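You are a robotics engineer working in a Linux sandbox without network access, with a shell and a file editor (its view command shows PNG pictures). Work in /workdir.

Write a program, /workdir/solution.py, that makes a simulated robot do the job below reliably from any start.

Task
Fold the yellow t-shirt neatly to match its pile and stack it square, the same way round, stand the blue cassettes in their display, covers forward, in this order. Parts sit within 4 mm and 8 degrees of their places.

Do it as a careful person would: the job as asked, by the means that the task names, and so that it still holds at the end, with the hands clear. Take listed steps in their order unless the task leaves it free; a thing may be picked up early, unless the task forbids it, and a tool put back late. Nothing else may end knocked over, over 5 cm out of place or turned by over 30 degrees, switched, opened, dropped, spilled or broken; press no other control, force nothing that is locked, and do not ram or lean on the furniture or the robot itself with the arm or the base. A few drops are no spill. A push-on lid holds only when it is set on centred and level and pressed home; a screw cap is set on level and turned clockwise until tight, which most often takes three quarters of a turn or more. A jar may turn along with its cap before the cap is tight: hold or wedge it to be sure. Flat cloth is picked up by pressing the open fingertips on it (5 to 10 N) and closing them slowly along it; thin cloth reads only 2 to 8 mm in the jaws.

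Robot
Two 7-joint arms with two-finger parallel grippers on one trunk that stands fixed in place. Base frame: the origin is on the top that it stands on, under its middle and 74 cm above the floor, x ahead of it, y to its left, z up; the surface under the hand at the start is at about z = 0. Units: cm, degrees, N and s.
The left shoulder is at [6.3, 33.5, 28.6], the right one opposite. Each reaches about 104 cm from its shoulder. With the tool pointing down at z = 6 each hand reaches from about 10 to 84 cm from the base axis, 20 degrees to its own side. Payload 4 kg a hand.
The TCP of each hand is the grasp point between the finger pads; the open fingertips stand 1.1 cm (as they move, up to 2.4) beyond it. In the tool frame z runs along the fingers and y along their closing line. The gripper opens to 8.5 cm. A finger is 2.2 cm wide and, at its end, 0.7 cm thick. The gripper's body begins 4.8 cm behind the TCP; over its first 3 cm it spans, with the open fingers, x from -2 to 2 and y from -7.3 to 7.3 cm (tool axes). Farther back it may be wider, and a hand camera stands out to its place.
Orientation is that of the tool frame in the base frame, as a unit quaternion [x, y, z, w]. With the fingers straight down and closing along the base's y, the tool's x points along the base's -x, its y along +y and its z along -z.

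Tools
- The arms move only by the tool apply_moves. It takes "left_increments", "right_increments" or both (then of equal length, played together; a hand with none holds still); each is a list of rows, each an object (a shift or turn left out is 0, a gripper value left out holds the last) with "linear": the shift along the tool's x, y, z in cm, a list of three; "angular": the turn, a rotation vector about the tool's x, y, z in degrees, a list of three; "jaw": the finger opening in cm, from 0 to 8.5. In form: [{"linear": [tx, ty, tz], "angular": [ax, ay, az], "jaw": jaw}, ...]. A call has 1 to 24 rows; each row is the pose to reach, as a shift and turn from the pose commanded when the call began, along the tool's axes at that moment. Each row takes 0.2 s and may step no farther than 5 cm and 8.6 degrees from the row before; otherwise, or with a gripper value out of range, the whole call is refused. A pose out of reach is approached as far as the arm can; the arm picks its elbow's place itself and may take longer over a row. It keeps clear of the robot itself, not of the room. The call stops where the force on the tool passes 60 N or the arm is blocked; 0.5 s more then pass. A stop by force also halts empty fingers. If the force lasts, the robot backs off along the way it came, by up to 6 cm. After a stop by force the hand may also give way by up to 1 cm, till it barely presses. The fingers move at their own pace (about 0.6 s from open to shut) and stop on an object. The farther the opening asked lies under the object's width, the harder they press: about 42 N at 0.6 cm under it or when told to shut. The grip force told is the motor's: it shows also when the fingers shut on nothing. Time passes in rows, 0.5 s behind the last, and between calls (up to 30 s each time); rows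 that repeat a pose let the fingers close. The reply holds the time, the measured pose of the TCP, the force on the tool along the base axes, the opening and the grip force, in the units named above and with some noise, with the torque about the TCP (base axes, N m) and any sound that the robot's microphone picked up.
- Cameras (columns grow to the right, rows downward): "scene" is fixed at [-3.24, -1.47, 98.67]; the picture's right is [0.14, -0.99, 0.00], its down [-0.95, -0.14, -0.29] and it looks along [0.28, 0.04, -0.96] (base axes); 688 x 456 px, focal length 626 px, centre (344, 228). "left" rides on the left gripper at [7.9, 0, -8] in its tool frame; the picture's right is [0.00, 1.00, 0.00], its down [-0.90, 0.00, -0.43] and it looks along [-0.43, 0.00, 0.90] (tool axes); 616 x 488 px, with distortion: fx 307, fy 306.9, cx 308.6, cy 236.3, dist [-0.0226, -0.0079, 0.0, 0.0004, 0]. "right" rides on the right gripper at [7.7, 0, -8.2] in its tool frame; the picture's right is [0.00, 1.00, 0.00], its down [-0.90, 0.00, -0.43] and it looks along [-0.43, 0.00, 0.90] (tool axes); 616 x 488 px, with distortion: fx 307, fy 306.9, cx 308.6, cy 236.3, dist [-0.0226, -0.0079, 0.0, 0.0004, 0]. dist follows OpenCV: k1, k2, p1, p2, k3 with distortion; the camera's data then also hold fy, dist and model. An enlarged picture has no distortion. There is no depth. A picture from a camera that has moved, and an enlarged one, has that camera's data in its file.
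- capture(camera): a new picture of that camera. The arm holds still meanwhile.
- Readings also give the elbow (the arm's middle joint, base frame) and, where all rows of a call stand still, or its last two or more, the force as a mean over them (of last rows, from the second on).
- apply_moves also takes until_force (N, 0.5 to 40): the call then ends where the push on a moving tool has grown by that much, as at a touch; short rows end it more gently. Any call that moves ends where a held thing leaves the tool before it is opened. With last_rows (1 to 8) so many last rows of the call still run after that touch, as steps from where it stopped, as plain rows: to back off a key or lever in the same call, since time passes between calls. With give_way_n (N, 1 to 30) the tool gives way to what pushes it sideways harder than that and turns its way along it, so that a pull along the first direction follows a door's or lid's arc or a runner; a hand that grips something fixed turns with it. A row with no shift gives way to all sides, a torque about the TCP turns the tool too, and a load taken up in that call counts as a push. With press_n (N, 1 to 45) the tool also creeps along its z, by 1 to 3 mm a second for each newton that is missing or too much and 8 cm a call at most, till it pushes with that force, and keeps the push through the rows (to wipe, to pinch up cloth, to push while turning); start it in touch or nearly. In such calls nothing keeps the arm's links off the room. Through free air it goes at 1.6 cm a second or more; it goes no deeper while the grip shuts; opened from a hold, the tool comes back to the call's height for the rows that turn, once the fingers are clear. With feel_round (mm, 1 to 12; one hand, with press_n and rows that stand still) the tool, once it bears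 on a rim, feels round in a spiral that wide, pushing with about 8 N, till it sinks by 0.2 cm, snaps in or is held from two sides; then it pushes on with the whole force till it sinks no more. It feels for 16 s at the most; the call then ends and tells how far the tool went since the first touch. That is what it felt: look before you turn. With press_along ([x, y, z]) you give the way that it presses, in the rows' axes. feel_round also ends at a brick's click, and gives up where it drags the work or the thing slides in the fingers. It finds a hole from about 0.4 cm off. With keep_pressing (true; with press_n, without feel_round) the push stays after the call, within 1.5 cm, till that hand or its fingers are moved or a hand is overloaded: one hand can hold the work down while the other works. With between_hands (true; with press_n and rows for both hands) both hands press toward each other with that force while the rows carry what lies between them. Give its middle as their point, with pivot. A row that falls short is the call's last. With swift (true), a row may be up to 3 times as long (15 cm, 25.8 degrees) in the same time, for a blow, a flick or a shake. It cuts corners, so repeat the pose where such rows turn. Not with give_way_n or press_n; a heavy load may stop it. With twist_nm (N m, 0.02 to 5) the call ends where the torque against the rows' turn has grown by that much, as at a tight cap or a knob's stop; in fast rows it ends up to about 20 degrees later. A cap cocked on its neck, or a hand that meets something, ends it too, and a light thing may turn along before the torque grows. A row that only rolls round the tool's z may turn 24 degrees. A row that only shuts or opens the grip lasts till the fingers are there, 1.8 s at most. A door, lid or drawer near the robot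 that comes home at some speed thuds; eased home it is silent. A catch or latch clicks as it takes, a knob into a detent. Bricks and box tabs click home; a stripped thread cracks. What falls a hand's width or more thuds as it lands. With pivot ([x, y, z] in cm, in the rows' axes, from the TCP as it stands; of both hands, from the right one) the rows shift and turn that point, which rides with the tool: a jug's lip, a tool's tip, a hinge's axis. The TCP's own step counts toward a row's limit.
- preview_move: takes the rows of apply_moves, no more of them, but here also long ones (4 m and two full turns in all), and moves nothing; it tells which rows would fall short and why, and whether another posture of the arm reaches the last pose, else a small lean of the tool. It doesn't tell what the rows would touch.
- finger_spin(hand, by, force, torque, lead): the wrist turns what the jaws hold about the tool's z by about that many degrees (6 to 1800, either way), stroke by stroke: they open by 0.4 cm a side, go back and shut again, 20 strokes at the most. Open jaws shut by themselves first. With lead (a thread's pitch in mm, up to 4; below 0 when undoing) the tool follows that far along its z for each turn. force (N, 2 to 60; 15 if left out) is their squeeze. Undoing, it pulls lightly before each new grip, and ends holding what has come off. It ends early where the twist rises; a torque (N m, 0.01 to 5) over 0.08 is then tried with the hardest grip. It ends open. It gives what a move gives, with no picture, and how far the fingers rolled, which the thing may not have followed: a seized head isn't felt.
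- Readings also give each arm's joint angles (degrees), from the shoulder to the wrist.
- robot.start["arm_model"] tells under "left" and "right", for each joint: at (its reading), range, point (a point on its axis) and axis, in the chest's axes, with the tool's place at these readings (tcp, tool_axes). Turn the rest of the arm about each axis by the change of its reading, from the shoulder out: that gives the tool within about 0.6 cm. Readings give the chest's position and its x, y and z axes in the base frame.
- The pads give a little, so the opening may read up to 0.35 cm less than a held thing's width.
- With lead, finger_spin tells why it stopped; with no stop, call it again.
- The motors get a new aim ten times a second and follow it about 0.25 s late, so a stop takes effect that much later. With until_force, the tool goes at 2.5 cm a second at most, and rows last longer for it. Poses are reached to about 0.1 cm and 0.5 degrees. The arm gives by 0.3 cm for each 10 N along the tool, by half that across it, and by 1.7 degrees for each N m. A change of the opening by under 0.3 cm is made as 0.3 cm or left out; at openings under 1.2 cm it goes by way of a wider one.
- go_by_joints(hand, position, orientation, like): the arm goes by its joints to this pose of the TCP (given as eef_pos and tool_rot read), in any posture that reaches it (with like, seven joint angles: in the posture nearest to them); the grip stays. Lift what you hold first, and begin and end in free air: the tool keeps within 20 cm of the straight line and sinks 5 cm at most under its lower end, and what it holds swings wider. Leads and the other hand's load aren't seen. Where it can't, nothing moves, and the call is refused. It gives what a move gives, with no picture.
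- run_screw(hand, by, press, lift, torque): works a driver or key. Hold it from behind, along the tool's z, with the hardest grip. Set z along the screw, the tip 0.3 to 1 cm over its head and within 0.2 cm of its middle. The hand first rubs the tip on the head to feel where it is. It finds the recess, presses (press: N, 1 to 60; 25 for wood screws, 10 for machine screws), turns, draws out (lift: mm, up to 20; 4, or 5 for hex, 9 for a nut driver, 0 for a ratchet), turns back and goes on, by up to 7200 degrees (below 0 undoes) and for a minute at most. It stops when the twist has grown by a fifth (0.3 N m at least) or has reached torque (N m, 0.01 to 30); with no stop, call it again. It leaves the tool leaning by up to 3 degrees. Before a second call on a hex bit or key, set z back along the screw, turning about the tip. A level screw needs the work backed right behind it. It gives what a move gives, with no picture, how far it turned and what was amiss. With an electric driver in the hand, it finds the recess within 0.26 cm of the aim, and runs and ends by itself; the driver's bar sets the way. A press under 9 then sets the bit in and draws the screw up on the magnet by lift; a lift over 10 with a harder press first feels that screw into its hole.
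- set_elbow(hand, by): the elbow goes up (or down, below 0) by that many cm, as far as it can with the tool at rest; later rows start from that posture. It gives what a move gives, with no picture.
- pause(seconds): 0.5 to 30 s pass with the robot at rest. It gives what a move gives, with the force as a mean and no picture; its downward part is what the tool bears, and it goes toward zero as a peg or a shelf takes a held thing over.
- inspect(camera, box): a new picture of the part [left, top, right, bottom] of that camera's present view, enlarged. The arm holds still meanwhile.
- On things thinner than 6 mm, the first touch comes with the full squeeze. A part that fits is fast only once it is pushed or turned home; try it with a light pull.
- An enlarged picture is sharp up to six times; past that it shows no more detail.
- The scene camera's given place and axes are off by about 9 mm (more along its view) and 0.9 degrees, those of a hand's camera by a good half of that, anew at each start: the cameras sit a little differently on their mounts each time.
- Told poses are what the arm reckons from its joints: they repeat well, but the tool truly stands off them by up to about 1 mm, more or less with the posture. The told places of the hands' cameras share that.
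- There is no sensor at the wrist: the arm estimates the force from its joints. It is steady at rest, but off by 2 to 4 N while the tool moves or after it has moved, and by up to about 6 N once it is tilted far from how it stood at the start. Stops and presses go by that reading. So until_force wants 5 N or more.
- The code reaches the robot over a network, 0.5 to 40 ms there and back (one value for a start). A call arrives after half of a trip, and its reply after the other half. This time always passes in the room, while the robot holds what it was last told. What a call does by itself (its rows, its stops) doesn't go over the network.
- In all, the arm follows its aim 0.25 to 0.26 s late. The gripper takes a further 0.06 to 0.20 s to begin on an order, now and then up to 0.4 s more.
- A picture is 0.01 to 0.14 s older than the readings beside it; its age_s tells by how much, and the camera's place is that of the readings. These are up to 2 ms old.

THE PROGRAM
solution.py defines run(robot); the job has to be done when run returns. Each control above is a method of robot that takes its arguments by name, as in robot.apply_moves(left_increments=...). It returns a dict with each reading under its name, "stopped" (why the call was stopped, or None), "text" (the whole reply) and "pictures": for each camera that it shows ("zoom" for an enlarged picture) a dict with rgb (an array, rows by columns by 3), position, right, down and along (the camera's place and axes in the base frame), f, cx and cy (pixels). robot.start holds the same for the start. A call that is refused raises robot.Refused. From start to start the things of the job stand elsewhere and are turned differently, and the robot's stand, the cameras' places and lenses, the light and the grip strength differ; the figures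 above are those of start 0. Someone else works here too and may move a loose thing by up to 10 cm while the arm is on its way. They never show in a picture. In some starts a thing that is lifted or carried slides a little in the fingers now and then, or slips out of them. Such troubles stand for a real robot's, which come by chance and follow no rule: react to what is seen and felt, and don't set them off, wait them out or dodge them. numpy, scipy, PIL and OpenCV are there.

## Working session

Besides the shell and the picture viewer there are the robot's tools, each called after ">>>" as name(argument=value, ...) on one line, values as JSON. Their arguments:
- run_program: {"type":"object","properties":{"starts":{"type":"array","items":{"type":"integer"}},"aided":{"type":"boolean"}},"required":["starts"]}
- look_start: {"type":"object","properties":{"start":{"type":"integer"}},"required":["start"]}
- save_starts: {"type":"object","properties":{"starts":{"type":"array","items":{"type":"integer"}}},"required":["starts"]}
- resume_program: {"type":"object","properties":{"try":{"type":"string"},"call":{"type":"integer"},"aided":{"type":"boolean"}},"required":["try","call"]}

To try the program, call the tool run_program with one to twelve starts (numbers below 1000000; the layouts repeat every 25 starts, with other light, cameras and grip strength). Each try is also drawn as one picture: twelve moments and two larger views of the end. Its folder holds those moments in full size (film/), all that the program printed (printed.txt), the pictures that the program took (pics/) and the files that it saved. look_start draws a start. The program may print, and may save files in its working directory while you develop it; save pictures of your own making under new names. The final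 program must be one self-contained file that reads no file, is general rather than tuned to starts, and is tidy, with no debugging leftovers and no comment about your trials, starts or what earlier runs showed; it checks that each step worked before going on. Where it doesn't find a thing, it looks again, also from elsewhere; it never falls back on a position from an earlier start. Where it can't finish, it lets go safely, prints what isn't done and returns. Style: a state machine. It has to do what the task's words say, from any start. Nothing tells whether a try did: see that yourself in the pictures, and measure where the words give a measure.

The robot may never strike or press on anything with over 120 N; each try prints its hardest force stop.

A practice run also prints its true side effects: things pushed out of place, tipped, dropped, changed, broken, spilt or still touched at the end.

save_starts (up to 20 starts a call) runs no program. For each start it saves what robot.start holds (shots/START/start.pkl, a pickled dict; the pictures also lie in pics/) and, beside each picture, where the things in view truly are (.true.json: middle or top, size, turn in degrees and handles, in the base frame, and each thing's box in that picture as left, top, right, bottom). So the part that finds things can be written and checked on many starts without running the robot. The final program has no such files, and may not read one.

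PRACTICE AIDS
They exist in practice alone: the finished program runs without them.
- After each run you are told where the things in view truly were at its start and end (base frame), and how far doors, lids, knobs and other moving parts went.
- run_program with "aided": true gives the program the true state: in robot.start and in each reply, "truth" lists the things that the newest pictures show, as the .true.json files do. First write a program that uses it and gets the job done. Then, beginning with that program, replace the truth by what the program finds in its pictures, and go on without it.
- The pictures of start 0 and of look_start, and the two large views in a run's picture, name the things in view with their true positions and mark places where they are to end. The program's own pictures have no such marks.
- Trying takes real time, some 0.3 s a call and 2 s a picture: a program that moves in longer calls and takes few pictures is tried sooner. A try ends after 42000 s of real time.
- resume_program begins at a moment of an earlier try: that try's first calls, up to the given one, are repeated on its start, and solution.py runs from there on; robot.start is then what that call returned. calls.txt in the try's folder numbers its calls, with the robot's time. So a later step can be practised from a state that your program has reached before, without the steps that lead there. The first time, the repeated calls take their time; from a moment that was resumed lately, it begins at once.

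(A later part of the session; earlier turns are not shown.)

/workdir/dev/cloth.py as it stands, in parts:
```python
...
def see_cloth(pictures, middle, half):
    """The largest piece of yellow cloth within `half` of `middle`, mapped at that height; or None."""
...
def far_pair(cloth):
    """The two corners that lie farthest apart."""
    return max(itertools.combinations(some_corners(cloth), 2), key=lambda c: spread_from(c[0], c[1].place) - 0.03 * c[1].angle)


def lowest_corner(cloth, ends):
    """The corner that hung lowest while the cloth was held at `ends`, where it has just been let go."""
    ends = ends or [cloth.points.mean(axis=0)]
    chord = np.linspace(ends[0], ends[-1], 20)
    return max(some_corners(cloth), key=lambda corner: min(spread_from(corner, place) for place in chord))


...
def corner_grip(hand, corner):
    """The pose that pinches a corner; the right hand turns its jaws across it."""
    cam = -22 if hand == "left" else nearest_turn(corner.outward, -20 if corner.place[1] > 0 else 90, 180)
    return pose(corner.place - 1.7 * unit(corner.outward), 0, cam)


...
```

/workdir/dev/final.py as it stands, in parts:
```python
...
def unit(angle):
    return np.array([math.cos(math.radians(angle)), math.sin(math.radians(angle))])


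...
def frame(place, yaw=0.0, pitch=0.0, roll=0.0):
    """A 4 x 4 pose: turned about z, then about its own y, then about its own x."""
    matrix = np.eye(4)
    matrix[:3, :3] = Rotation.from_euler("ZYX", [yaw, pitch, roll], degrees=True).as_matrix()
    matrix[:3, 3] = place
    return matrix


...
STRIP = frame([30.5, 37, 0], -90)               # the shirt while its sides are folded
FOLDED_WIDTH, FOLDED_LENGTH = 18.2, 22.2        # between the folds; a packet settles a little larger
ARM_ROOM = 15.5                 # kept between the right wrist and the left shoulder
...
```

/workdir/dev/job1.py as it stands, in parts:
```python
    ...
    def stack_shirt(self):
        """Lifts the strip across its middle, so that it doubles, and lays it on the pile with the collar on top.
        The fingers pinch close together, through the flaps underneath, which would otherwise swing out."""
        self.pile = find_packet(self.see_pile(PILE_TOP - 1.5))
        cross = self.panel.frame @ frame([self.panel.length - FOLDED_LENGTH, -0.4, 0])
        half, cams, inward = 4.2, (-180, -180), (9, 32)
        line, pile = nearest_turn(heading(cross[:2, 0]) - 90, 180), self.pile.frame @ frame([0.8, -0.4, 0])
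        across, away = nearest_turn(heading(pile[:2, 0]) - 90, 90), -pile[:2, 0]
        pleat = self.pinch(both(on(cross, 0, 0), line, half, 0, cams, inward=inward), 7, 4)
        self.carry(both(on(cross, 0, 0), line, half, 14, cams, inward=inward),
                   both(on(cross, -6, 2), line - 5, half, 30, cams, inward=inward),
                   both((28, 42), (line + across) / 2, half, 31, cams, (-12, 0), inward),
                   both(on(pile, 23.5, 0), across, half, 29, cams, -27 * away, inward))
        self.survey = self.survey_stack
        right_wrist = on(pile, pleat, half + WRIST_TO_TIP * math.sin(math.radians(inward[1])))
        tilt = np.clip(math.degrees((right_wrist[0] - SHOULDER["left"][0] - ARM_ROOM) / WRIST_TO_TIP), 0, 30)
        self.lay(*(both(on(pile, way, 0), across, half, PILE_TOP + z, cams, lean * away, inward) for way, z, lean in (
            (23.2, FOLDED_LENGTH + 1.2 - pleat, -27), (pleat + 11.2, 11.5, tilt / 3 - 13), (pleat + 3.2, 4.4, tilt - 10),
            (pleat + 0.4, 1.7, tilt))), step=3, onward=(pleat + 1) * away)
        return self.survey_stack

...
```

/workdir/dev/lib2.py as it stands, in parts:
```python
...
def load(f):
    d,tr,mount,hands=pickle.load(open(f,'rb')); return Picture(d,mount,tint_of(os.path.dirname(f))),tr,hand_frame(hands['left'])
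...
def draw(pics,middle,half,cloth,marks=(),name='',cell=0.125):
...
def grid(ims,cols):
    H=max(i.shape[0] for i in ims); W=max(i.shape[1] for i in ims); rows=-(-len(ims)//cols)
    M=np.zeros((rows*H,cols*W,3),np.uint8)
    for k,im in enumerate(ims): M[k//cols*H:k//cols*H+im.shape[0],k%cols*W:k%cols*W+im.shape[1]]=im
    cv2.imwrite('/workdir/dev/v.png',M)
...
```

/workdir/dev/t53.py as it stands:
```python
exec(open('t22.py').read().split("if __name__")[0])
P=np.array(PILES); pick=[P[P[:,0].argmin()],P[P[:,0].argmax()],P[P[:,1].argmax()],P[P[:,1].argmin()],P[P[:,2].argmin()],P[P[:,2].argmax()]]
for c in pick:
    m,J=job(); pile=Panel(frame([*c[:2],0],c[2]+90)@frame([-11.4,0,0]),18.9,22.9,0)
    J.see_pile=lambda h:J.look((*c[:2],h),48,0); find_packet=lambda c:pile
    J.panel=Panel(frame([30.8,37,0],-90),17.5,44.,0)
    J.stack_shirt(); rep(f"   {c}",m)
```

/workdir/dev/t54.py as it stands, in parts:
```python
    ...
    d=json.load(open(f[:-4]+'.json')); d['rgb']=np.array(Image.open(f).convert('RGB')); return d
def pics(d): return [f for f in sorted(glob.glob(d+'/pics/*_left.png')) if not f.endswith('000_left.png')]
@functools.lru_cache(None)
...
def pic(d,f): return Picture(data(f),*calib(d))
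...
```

View /workdir/dev/v.png

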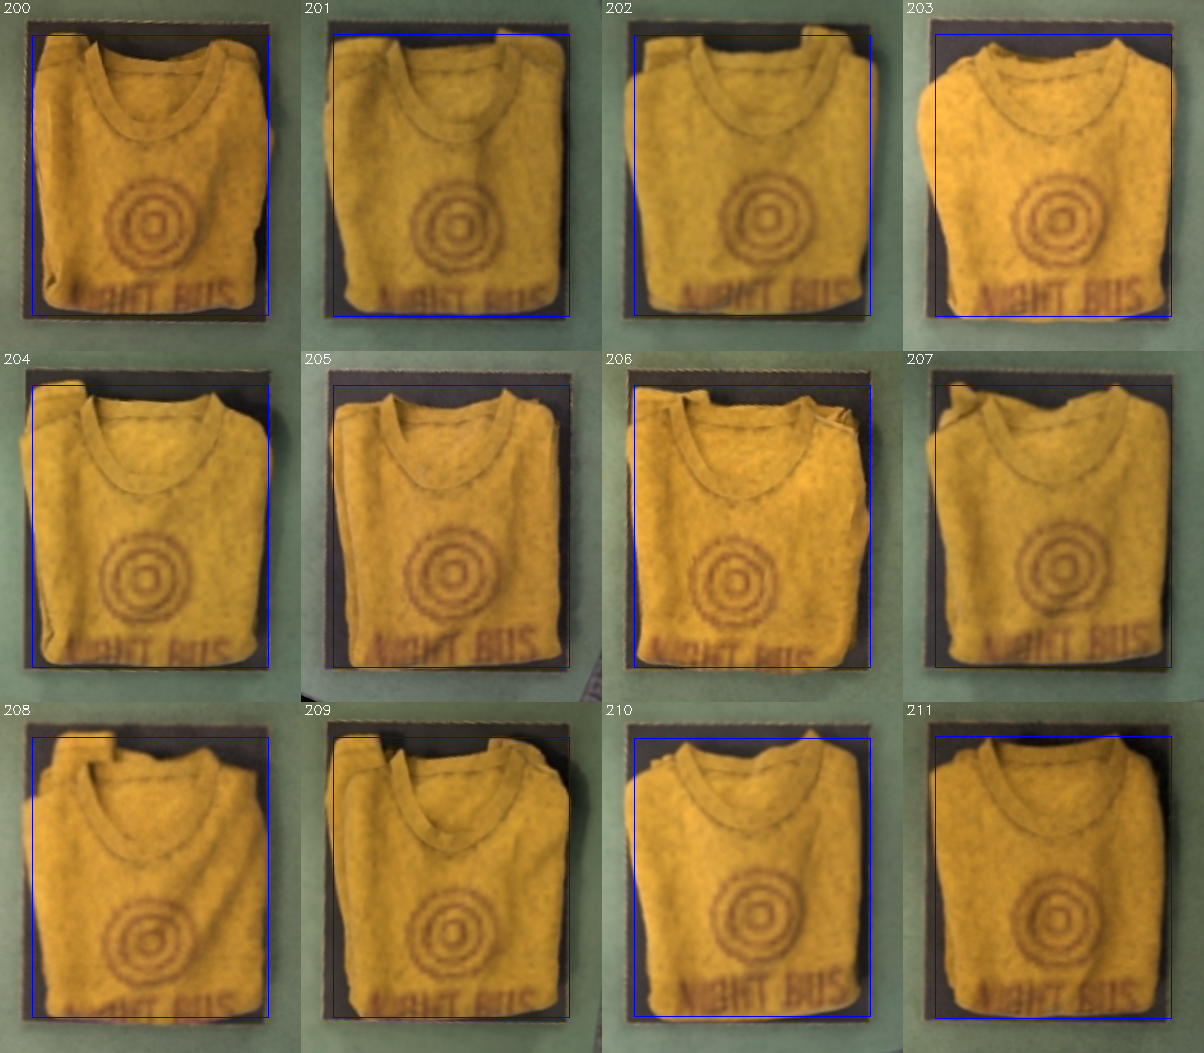

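```bash
cd /workdir/dev; cat > t55.py <<'E'
# t55.py RUN start [cols]: all shirt views of a clean run
from t54 import *
d=f'../runs/{sys.argv[1]}_start{sys.argv[2]}'; T={int(l.split()[0]):l.split()[1] for l in open(d+'/calls.txt') if l[0].isdigit()}
ims=[]
for f in pics(d)[7:]:
    j=json.load(open(f[:-4]+'.json')); x,y,z=j['position']
    if z<45 or (x<20 and y<44) or (x>37 and y<44 and len(sys.argv)<5): continue
    p=pic(d,f); n=int(os.path.basename(f)[:3])
    ims.append(draw([p],(29,55,5) if y>44 else (31,16,0.4),(25,32),None,name=f'{n} t{T.get(n)}',cell=0.2))
grid(ims,int(sys.argv[3])); print(len(ims))
E
python3 t55.py 031 203 4 all; cp v.png v0.png; python3 t55.py 031 202 4 all; cp v.png v1.png;  python3 t55.py 031 206 4 all
```

```text
31
31
34
```

View /workdir/dev/v0.png

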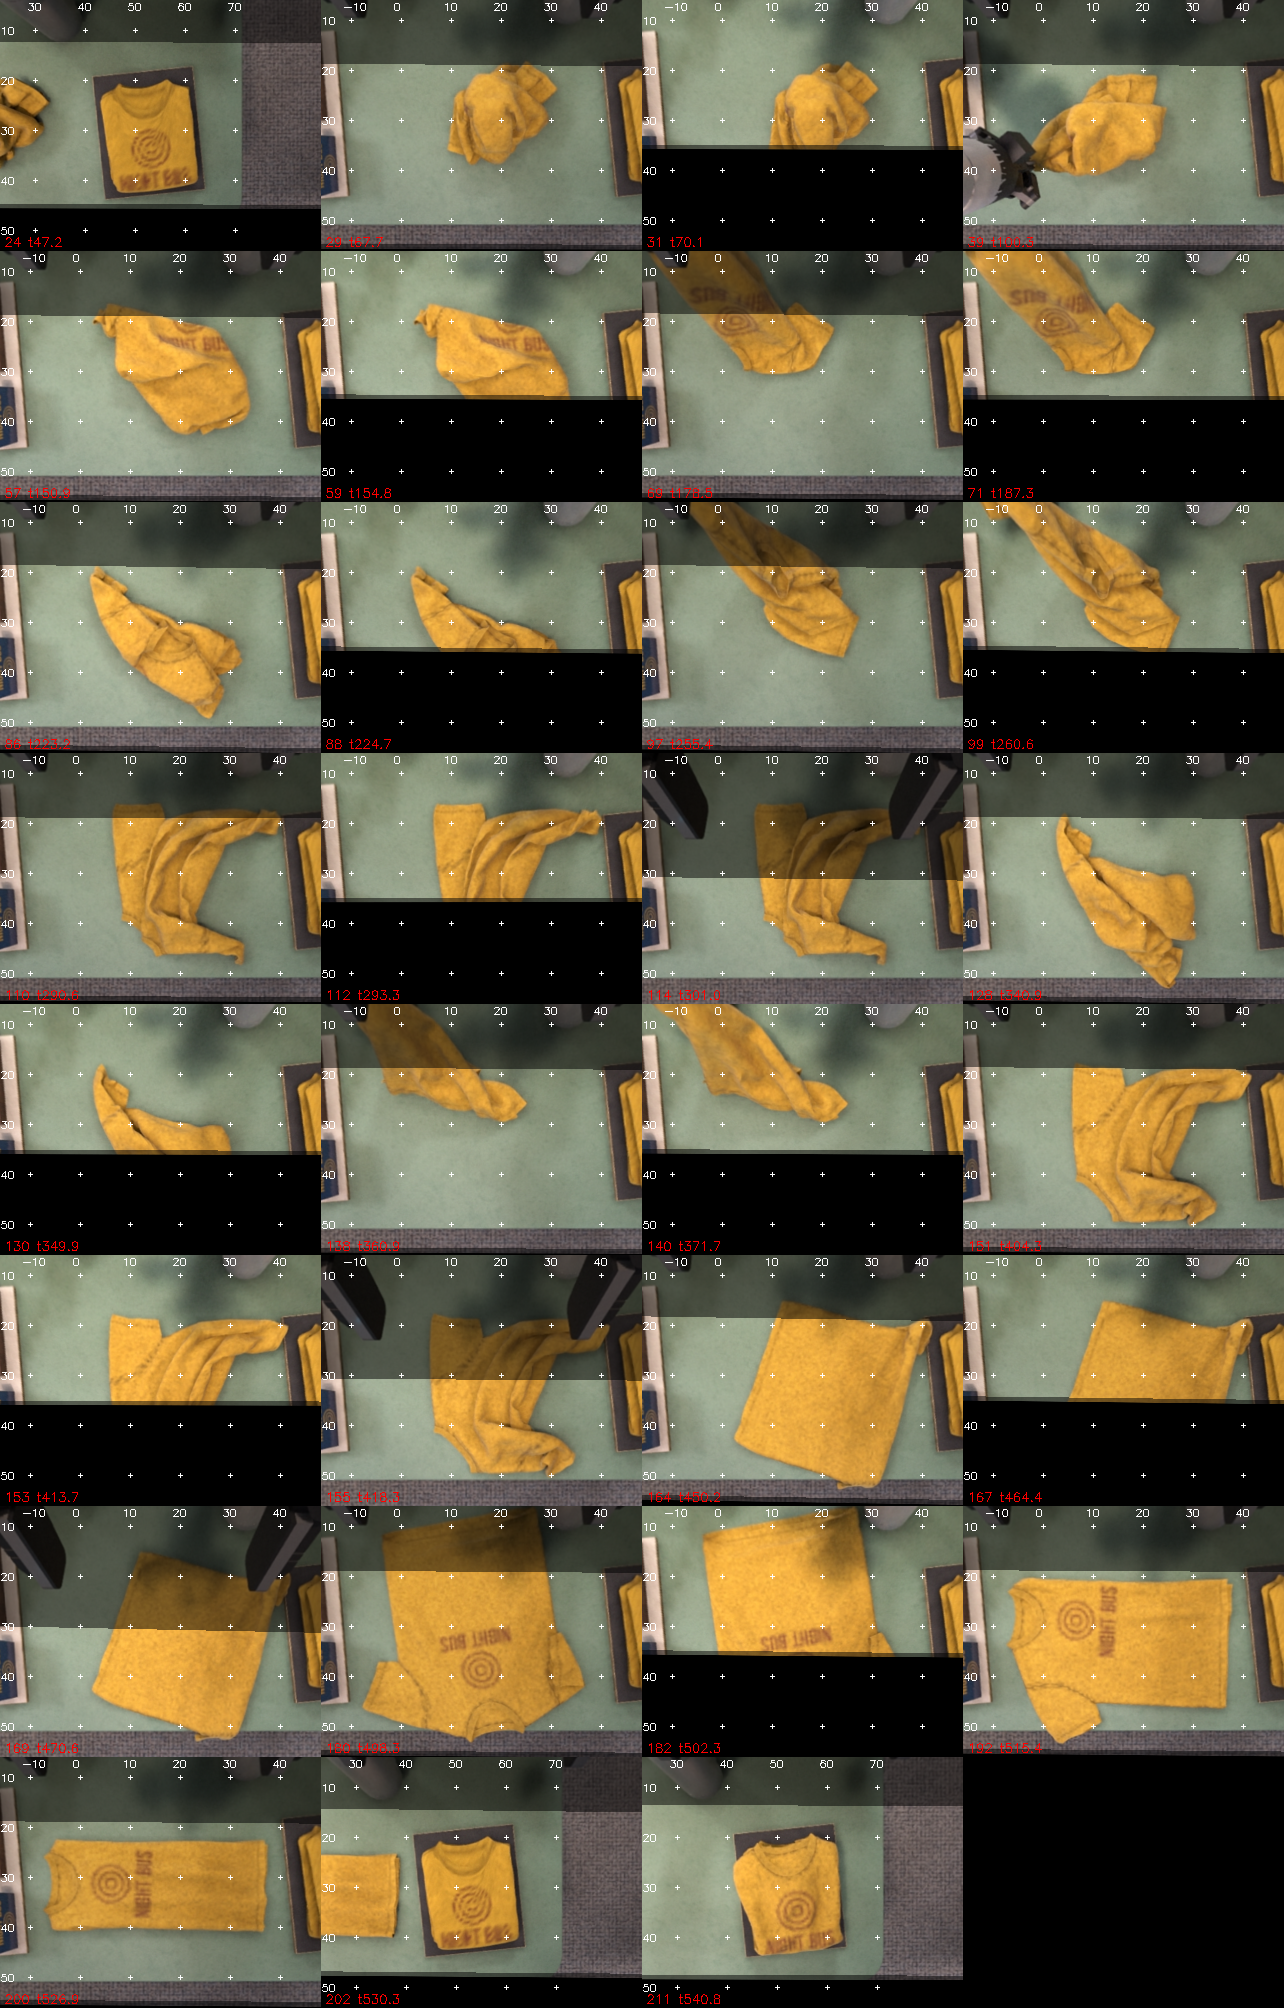

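View /workdir/dev/v1.png

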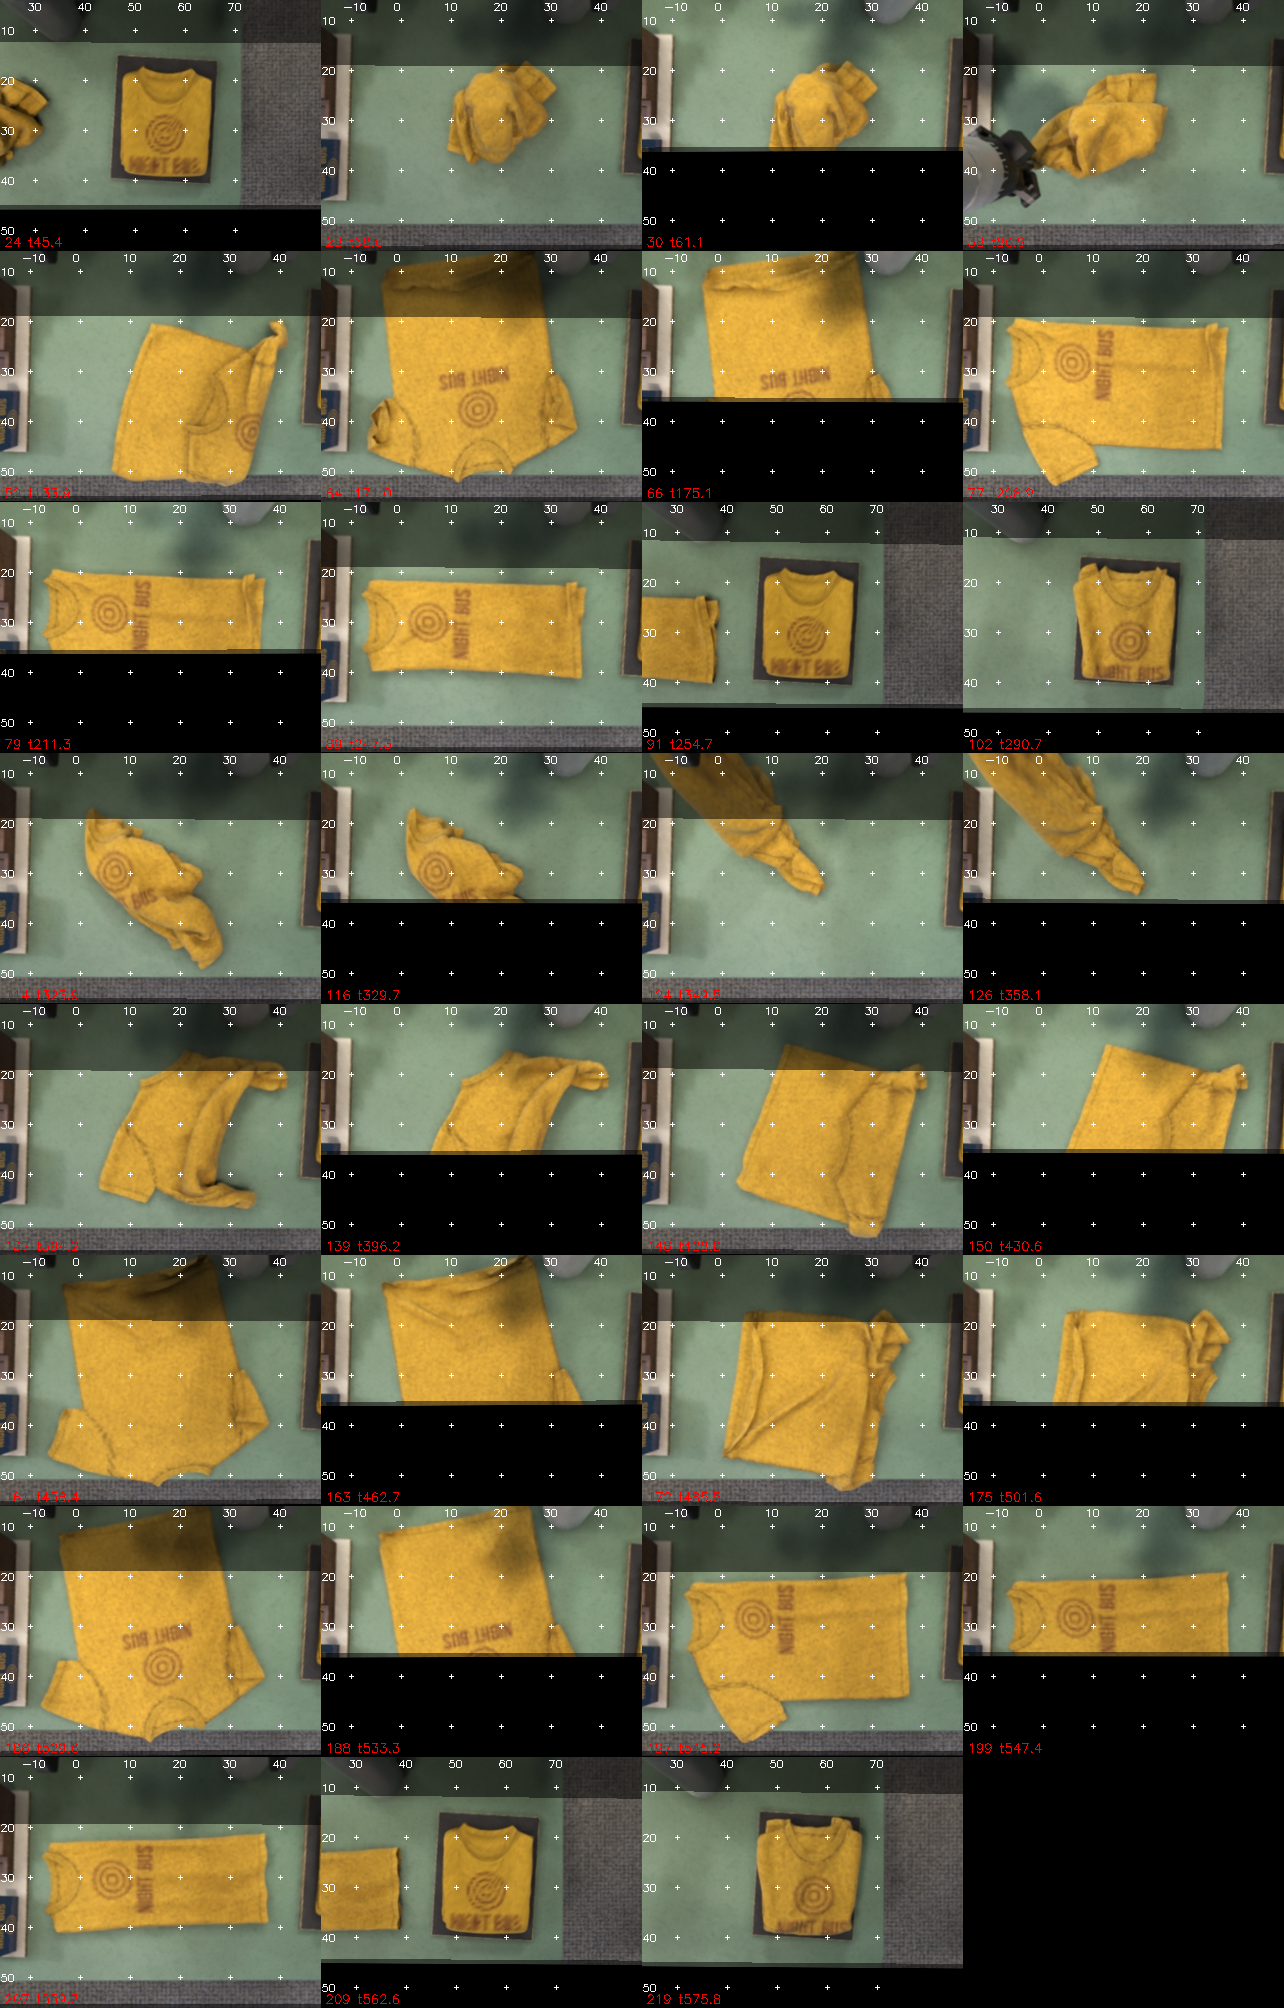

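View /workdir/dev/v.png

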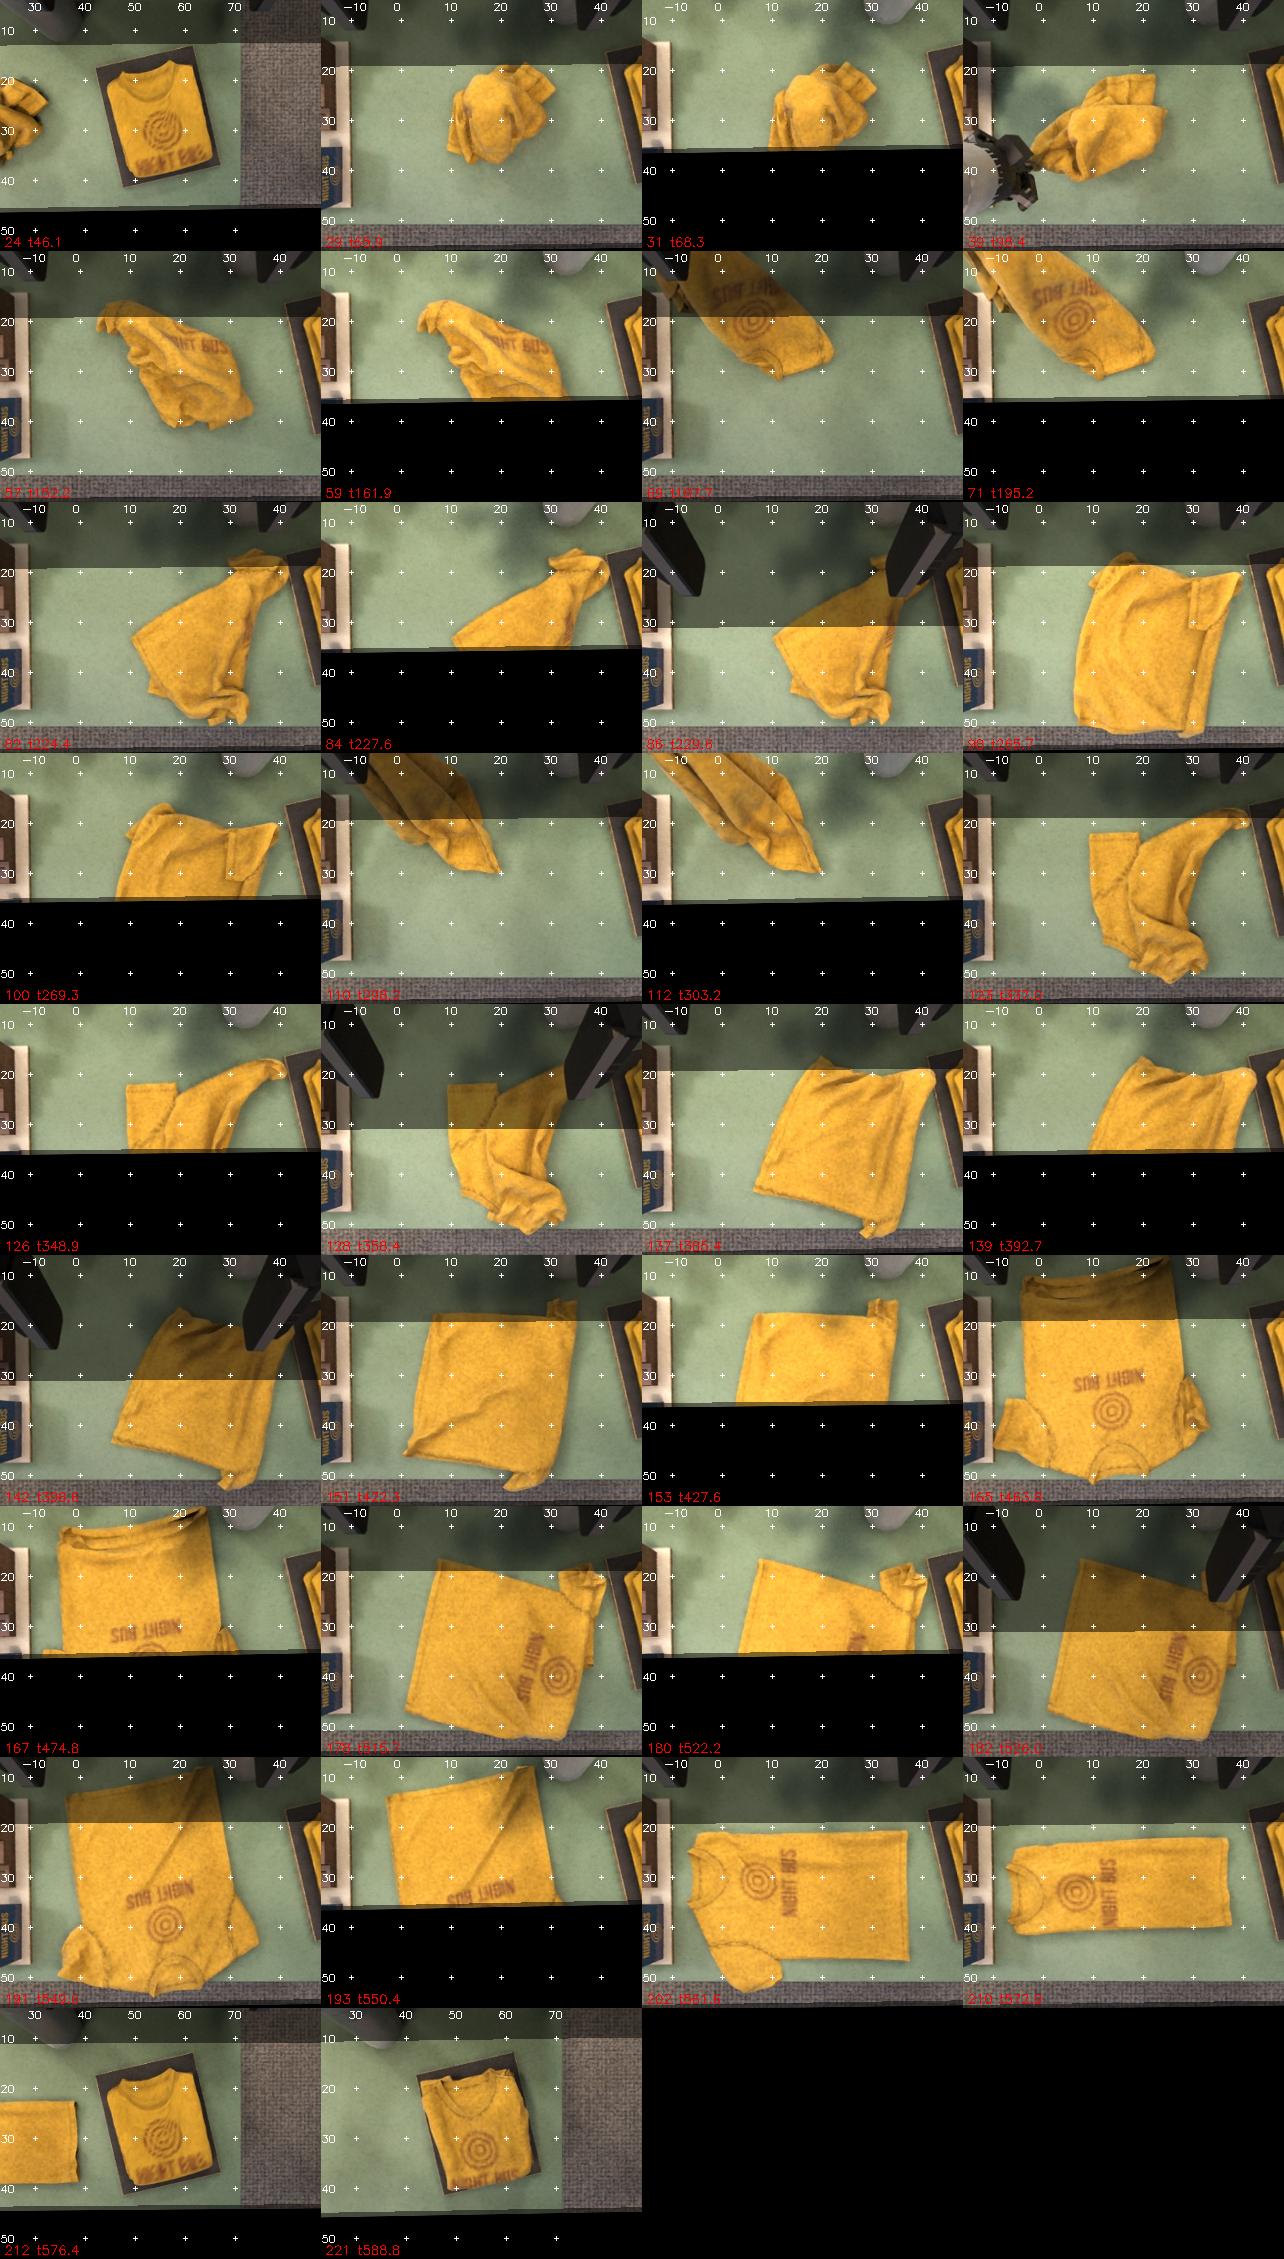

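```bash
cd /workdir/dev; cat > t56.py <<'E'
from t54 import *
ims=[]
for s in sys.argv[2:]:
    d=f'../runs/{sys.argv[1]}_start{s}'; fs=[f for f in pics(d)[7:] if json.load(open(f[:-4]+'.json'))['position'][1]<44]
    a=[f for f in fs if int(os.path.basename(f)[:3])<33]; b=[f for f in fs if 33<int(os.path.basename(f)[:3])<45]
    W=(29.5,17,0.4),(19.5,24)
    P=[pic(d,f) for f in a]; c=see_cloth(P,*W); first=min(far_pair(c),key=lambda k:k.place[1]); g=corner_grip('right',first)
    ims.append(draw(P,(31,15,0.4),(11,11),c,[g[:2],[g[:2]+2*unit(g[3]+90),g[:2]-2*unit(g[3]+90)]],name=s,cell=0.09))
    P=[pic(d,f) for f in b]; c=see_cloth(P,*W); second=lowest_corner(c,[np.array([38,0.])]); h=corner_grip('left',second)
    ims.append(draw(P,(26,17,0.4),(11,11),c,[h[:2],[h[:2]+2*unit(h[3]+90),h[:2]-2*unit(h[3]+90)]],name=s,cell=0.09))
    print(s,first.place,round(first.outward),round(first.angle),'|',second.place,round(second.outward),round(second.angle))
grid(ims,4)
E
python3 t56.py 031 201 202 203 206 207 210; sed -n 30,60p ../runs/031_start203/calls.txt | tr '\n' ';'; echo; sed -n 30,60p ../runs/031_start206/calls.txt | tr '\n' ';'; echo;  sed -n 30,56p ../runs/031_start202/calls.txt | tr '\n' ';'; echo; sed -n 30,56p ../runs/031_start207/calls.txt | tr '\n' ';'; ls ../runs/031_start20{3,6}/film
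```

```text
201 [35.5  9.2] -62 104 | [20.5 22.4] 135 90
202 [35.7  9.4] -58 105 | [20.9 22.4] 132 95
203 [35.7  9.4] -60 100 | [21.5 22.6] 127 95
206 [35.7  9.2] -60 100 | [20.9 22.2] 138 95
207 [35.7  9.2] -60 100 | [20.7 23.2] 138 95
210 [35.5  9.2] -62 104 | [20.3 24.6] 127 95
30 67.7 s capture;31 70.1 s apply_moves;32 78.4 s apply_moves;33 81.5 s apply_moves;34 86.8 s apply_moves;35 88.8 s apply_moves;36 90.1 s apply_moves;37 93.0 s apply_moves;38 98.3 s apply_moves;39 100.3 s apply_moves;40 103.8 s apply_moves;41 106.3 s apply_moves;42 106.3 s capture;43 108.3 s apply_moves;44 108.3 s capture;45 111.5 s apply_moves;46 115.3 s apply_moves;47 123.6 s apply_moves;48 129.0 s apply_moves;49 132.1 s apply_moves;50 134.4 s apply_moves;51 134.5 s capture;52 136.5 s apply_moves;53 136.5 s capture;54 138.9 s apply_moves;55 142.7 s apply_moves;56 145.6 s apply_moves;57 150.9 s apply_moves;58 153.5 s apply_moves;59 154.8 s apply_moves;60 158.3 s apply_moves;
30 66.0 s capture;31 68.3 s apply_moves;32 76.9 s apply_moves;33 79.3 s apply_moves;34 84.6 s apply_moves;35 86.7 s apply_moves;36 88.0 s apply_moves;37 90.9 s apply_moves;38 96.3 s apply_moves;39 98.4 s apply_moves;40 102.0 s apply_moves;41 103.9 s apply_moves;42 103.9 s capture;43 105.1 s apply_moves;44 105.1 s capture;45 107.7 s apply_moves;46 111.3 s apply_moves;47 120.1 s apply_moves;48 125.6 s apply_moves;49 128.9 s apply_moves;50 131.3 s apply_moves;51 131.3 s capture;52 132.5 s apply_moves;53 132.5 s capture;54 135.1 s apply_moves;55 143.6 s apply_moves;56 147.1 s apply_moves;57 152.2 s apply_moves;58 158.2 s apply_moves;59 161.9 s apply_moves;60 164.0 s apply_moves;
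30 61.1 s capture;31 63.6 s apply_moves;32 67.3 s apply_moves;33 69.5 s apply_moves;34 74.8 s apply_moves;35 76.6 s apply_moves;36 81.6 s apply_moves;37 85.5 s apply_moves;38 86.9 s apply_moves;39 86.9 s capture;40 91.2 s apply_moves;41 93.8 s apply_moves;42 97.9 s apply_moves;43 99.4 s apply_moves;44 103.8 s apply_moves;45 113.7 s apply_moves;46 116.3 s apply_moves;47 118.0 s apply_moves;48 118.0 s capture;49 119.3 s apply_moves;50 119.3 s capture;51 124.2 s apply_moves;52 133.9 s apply_moves;53 134.8 s apply_moves;54 140.4 s apply_moves;55 145.2 s apply_moves;56 147.8 s apply_moves;
30 66.3 s apply_moves;31 68.8 s apply_moves;32 68.8 s capture;33 71.9 s apply_moves;34 76.4 s apply_moves;35 79.5 s apply_moves;36 84.8 s apply_moves;37 86.3 s apply_moves;38 91.5 s apply_moves;39 95.4 s apply_moves;40 96.9 s apply_moves;41 96.9 s capture;42 98.0 s apply_moves;43 98.1 s capture;44 99.4 s apply_moves;45 99.5 s capture;46 104.5 s apply_moves;47 107.8 s apply_moves;48 113.6 s apply_moves;49 115.8 s apply_moves;50 117.0 s apply_moves;51 121.2 s apply_moves;52 126.7 s apply_moves;53 130.0 s apply_moves;54 132.4 s apply_moves;55 132.5 s capture;56 133.6 s apply_moves;../runs/031_start203/film:
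00_0s.png
01_27s.png
02_50s.png
03_87s.png
04_111s.png
05_151s.png
06_187s.png
07_241s.png
08_313s.png
09_393s.png
10_497s.png
11_596s.png

../runs/031_start206/film:
00_0s.png
01_27s.png
02_53s.png
03_91s.png
04_120s.png
05_162s.png
06_210s.png
07_264s.png
08_334s.png
09_445s.png
10_562s.png
11_671s.png
```

View /workdir/dev/v.png

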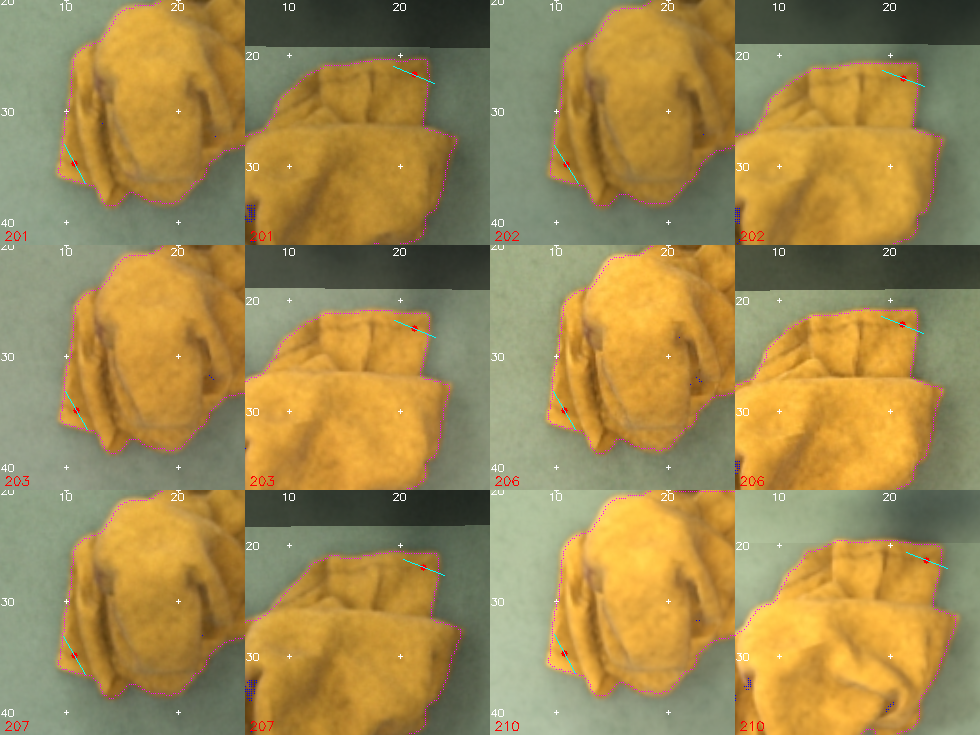

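```bash
cd /workdir/runs; ls 031_start203/pics | grep left.png | tr '\n' ' ' | sed 's/_left.png//g'; echo; grep capture 031_start203/calls.txt | awk '{printf "%s@%s ",$1,$2}'; echo; wc -l 031_start203/calls.txt; grep -v -E 'apply_moves$|capture$' 031_start203/calls.txt | head; grep -h -A1 -E '^span' 0{24,29,30}_start*/log.txt | grep span | awk '{printf "%.0f%s ",$2,substr($3,1,1)}'; echo; grep -l 'does not hold' 0{21,24,29,30}_start*/log.txt
```

```text
000 006 009 011 014 016 019 022 024 029 031 039 057 059 069 071 086 088 097 099 110 112 114 128 130 138 140 151 153 155 164 167 169 180 182 192 200 202 211 215 218 223 225 229 234 236 242 244 248 253 255 261 263 267 271 273 279 281 285 289 
4@18.0 6@21.4 8@23.1 10@26.9 12@28.8 15@31.3 17@33.9 19@39.0 22@45.2 24@47.2 30@67.7 42@106.3 44@108.3 51@134.5 53@136.5 65@169.9 67@171.1 74@192.4 76@193.7 85@221.9 87@223.3 89@224.7 100@260.7 102@261.9 109@288.6 111@290.6 120@318.9 122@320.2 124@321.6 132@351.2 134@352.5 136@353.9 146@386.7 148@388.0 156@418.3 163@448.1 165@450.3 173@482.2 177@493.4 179@496.8 184@505.5 186@506.8 190@513.2 195@518.0 197@521.5 202@530.3 204@531.6 208@537.8 213@542.7 215@547.0 220@555.8 222@557.1 226@563.4 230@567.2 232@571.6 237@581.2 239@582.6 243@588.9 247@592.6 
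249 031_start203/calls.txt
1 7.4 s go_by_joints
2 15.7 s go_by_joints
174 484.8 s go_by_joints
175 491.1 s go_by_joints
49F 48T 49F 29F 49F 44T 45T 49F 49F 43T 29F 49F 29F 49F 48T 49F 45T 49F 49F 49F 49F 49F 41T 37T 28F 49F 29F 49F 48F 42T 45T 44T 47T 49F 49F 49F 48F 29F 49F 49F 49F 47T 49F 49F 49F 49F 49F 49F 29F 49F 49F 49F 29F 49F 48F 29F 49F 
021_start23/log.txt
024_start69/log.txt
```

```bash
cd /workdir/dev; for f in job0 job1; do cp $f.py ${f}_031.py; done; python3 - <<'E'
def edit(f,*pairs):
    s=open(f).read()
    for a,b in pairs:
        assert s.count(a)==1,(s.count(a),a); s=s.replace(a,b)
    open(f,'w').write(s)
edit('job0.py',('= 18.2, 22.2        # between the folds; a packet settles a little larger','= 18.2, 22.7        # between the side folds; from the cross fold to the collar'))
edit('job1.py',('half, cams, inward = 4.2,','half, cams, inward = 4.0,'),('frame([0.8, -0.4, 0])','frame([0.7, -0.6, 0])'))
E
timeout 500 python3 t53.py 2>&1 | cut -c1-200; python3 strip.py; cp final.py ../solution.py; cp final.py final_032.py; diff final_031.py final_032.py
```

```text
   [21 58 93 11] t19 [(2, '0.5', 'L.cam-R.wrist', '0.0'), (3, '0.5', 'L.cam-R.wrist', '0.0'), (4, '0.5', 'L.cam-R.wrist', '0.0'), (5, '0.6', 'L.upper-R.cam', '0.0'), (6, '1.2', 'L.upper-R.cam', '0.0')
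   [34 57 93 15] t19 [(2, '0.3', 'L.cam-R.wrist', '0.0'), (3, '0.5', 'L.cam-R.wrist', '0.0'), (4, '0.5', 'L.cam-R.wrist', '0.0'), (5, '1.0', 'L.cam-R.wrist', '0.0')]
   [29 59 88 13] t19 [(2, '0.5', 'L.cam-R.wrist', '0.0'), (3, '0.5', 'L.cam-R.wrist', '0.0'), (4, '0.5', 'L.cam-R.wrist', '0.0'), (5, '0.9', 'L.cam-R.wrist', '0.0')]
   [33 51 81 20] t19 [(2, '0.3', 'L.cam-R.wrist', '0.0'), (3, '0.5', 'L.cam-R.wrist', '0.0'), (4, '0.5', 'L.cam-R.wrist', '0.0'), (5, '0.8', 'L.cam-R.wrist', '0.0')]
   [33 53 73 21] t19 [(2, '0.4', 'L.cam-R.wrist', '0.0'), (3, '0.5', 'L.cam-R.wrist', '0.0'), (4, '0.5', 'L.cam-R.wrist', '0.0'), (5, '0.7', 'L.cam-R.wrist', '0.0')]
   [ 31  56 114   5] t18 [(2, '0.5', 'L.cam-R.wrist', '0.0'), (3, '0.5', 'L.cam-R.wrist', '0.0'), (4, '0.5', 'L.cam-R.wrist', '0.0'), (5, '1.1', 'L.cam-R.wrist', '0.0')]
1502 lines; long: []
undefined set() unused set()
attrs never read set()
820c820
< FOLDED_WIDTH, FOLDED_LENGTH = 18.2, 22.2        # between the folds; a packet settles a little larger
---
> FOLDED_WIDTH, FOLDED_LENGTH = 18.2, 22.7        # between the side folds; from the cross fold to the collar
1229,1230c1229,1230
<         half, cams, inward = 4.2, (-180, -180), (9, 32)
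<         line, pile = nearest_turn(heading(cross[:2, 0]) - 90, 180), self.pile.frame @ frame([0.8, -0.4, 0])
---
>         half, cams, inward = 4.0, (-180, -180), (9, 32)
>         line, pile = nearest_turn(heading(cross[:2, 0]) - 90, 180), self.pile.frame @ frame([0.7, -0.6, 0])
```

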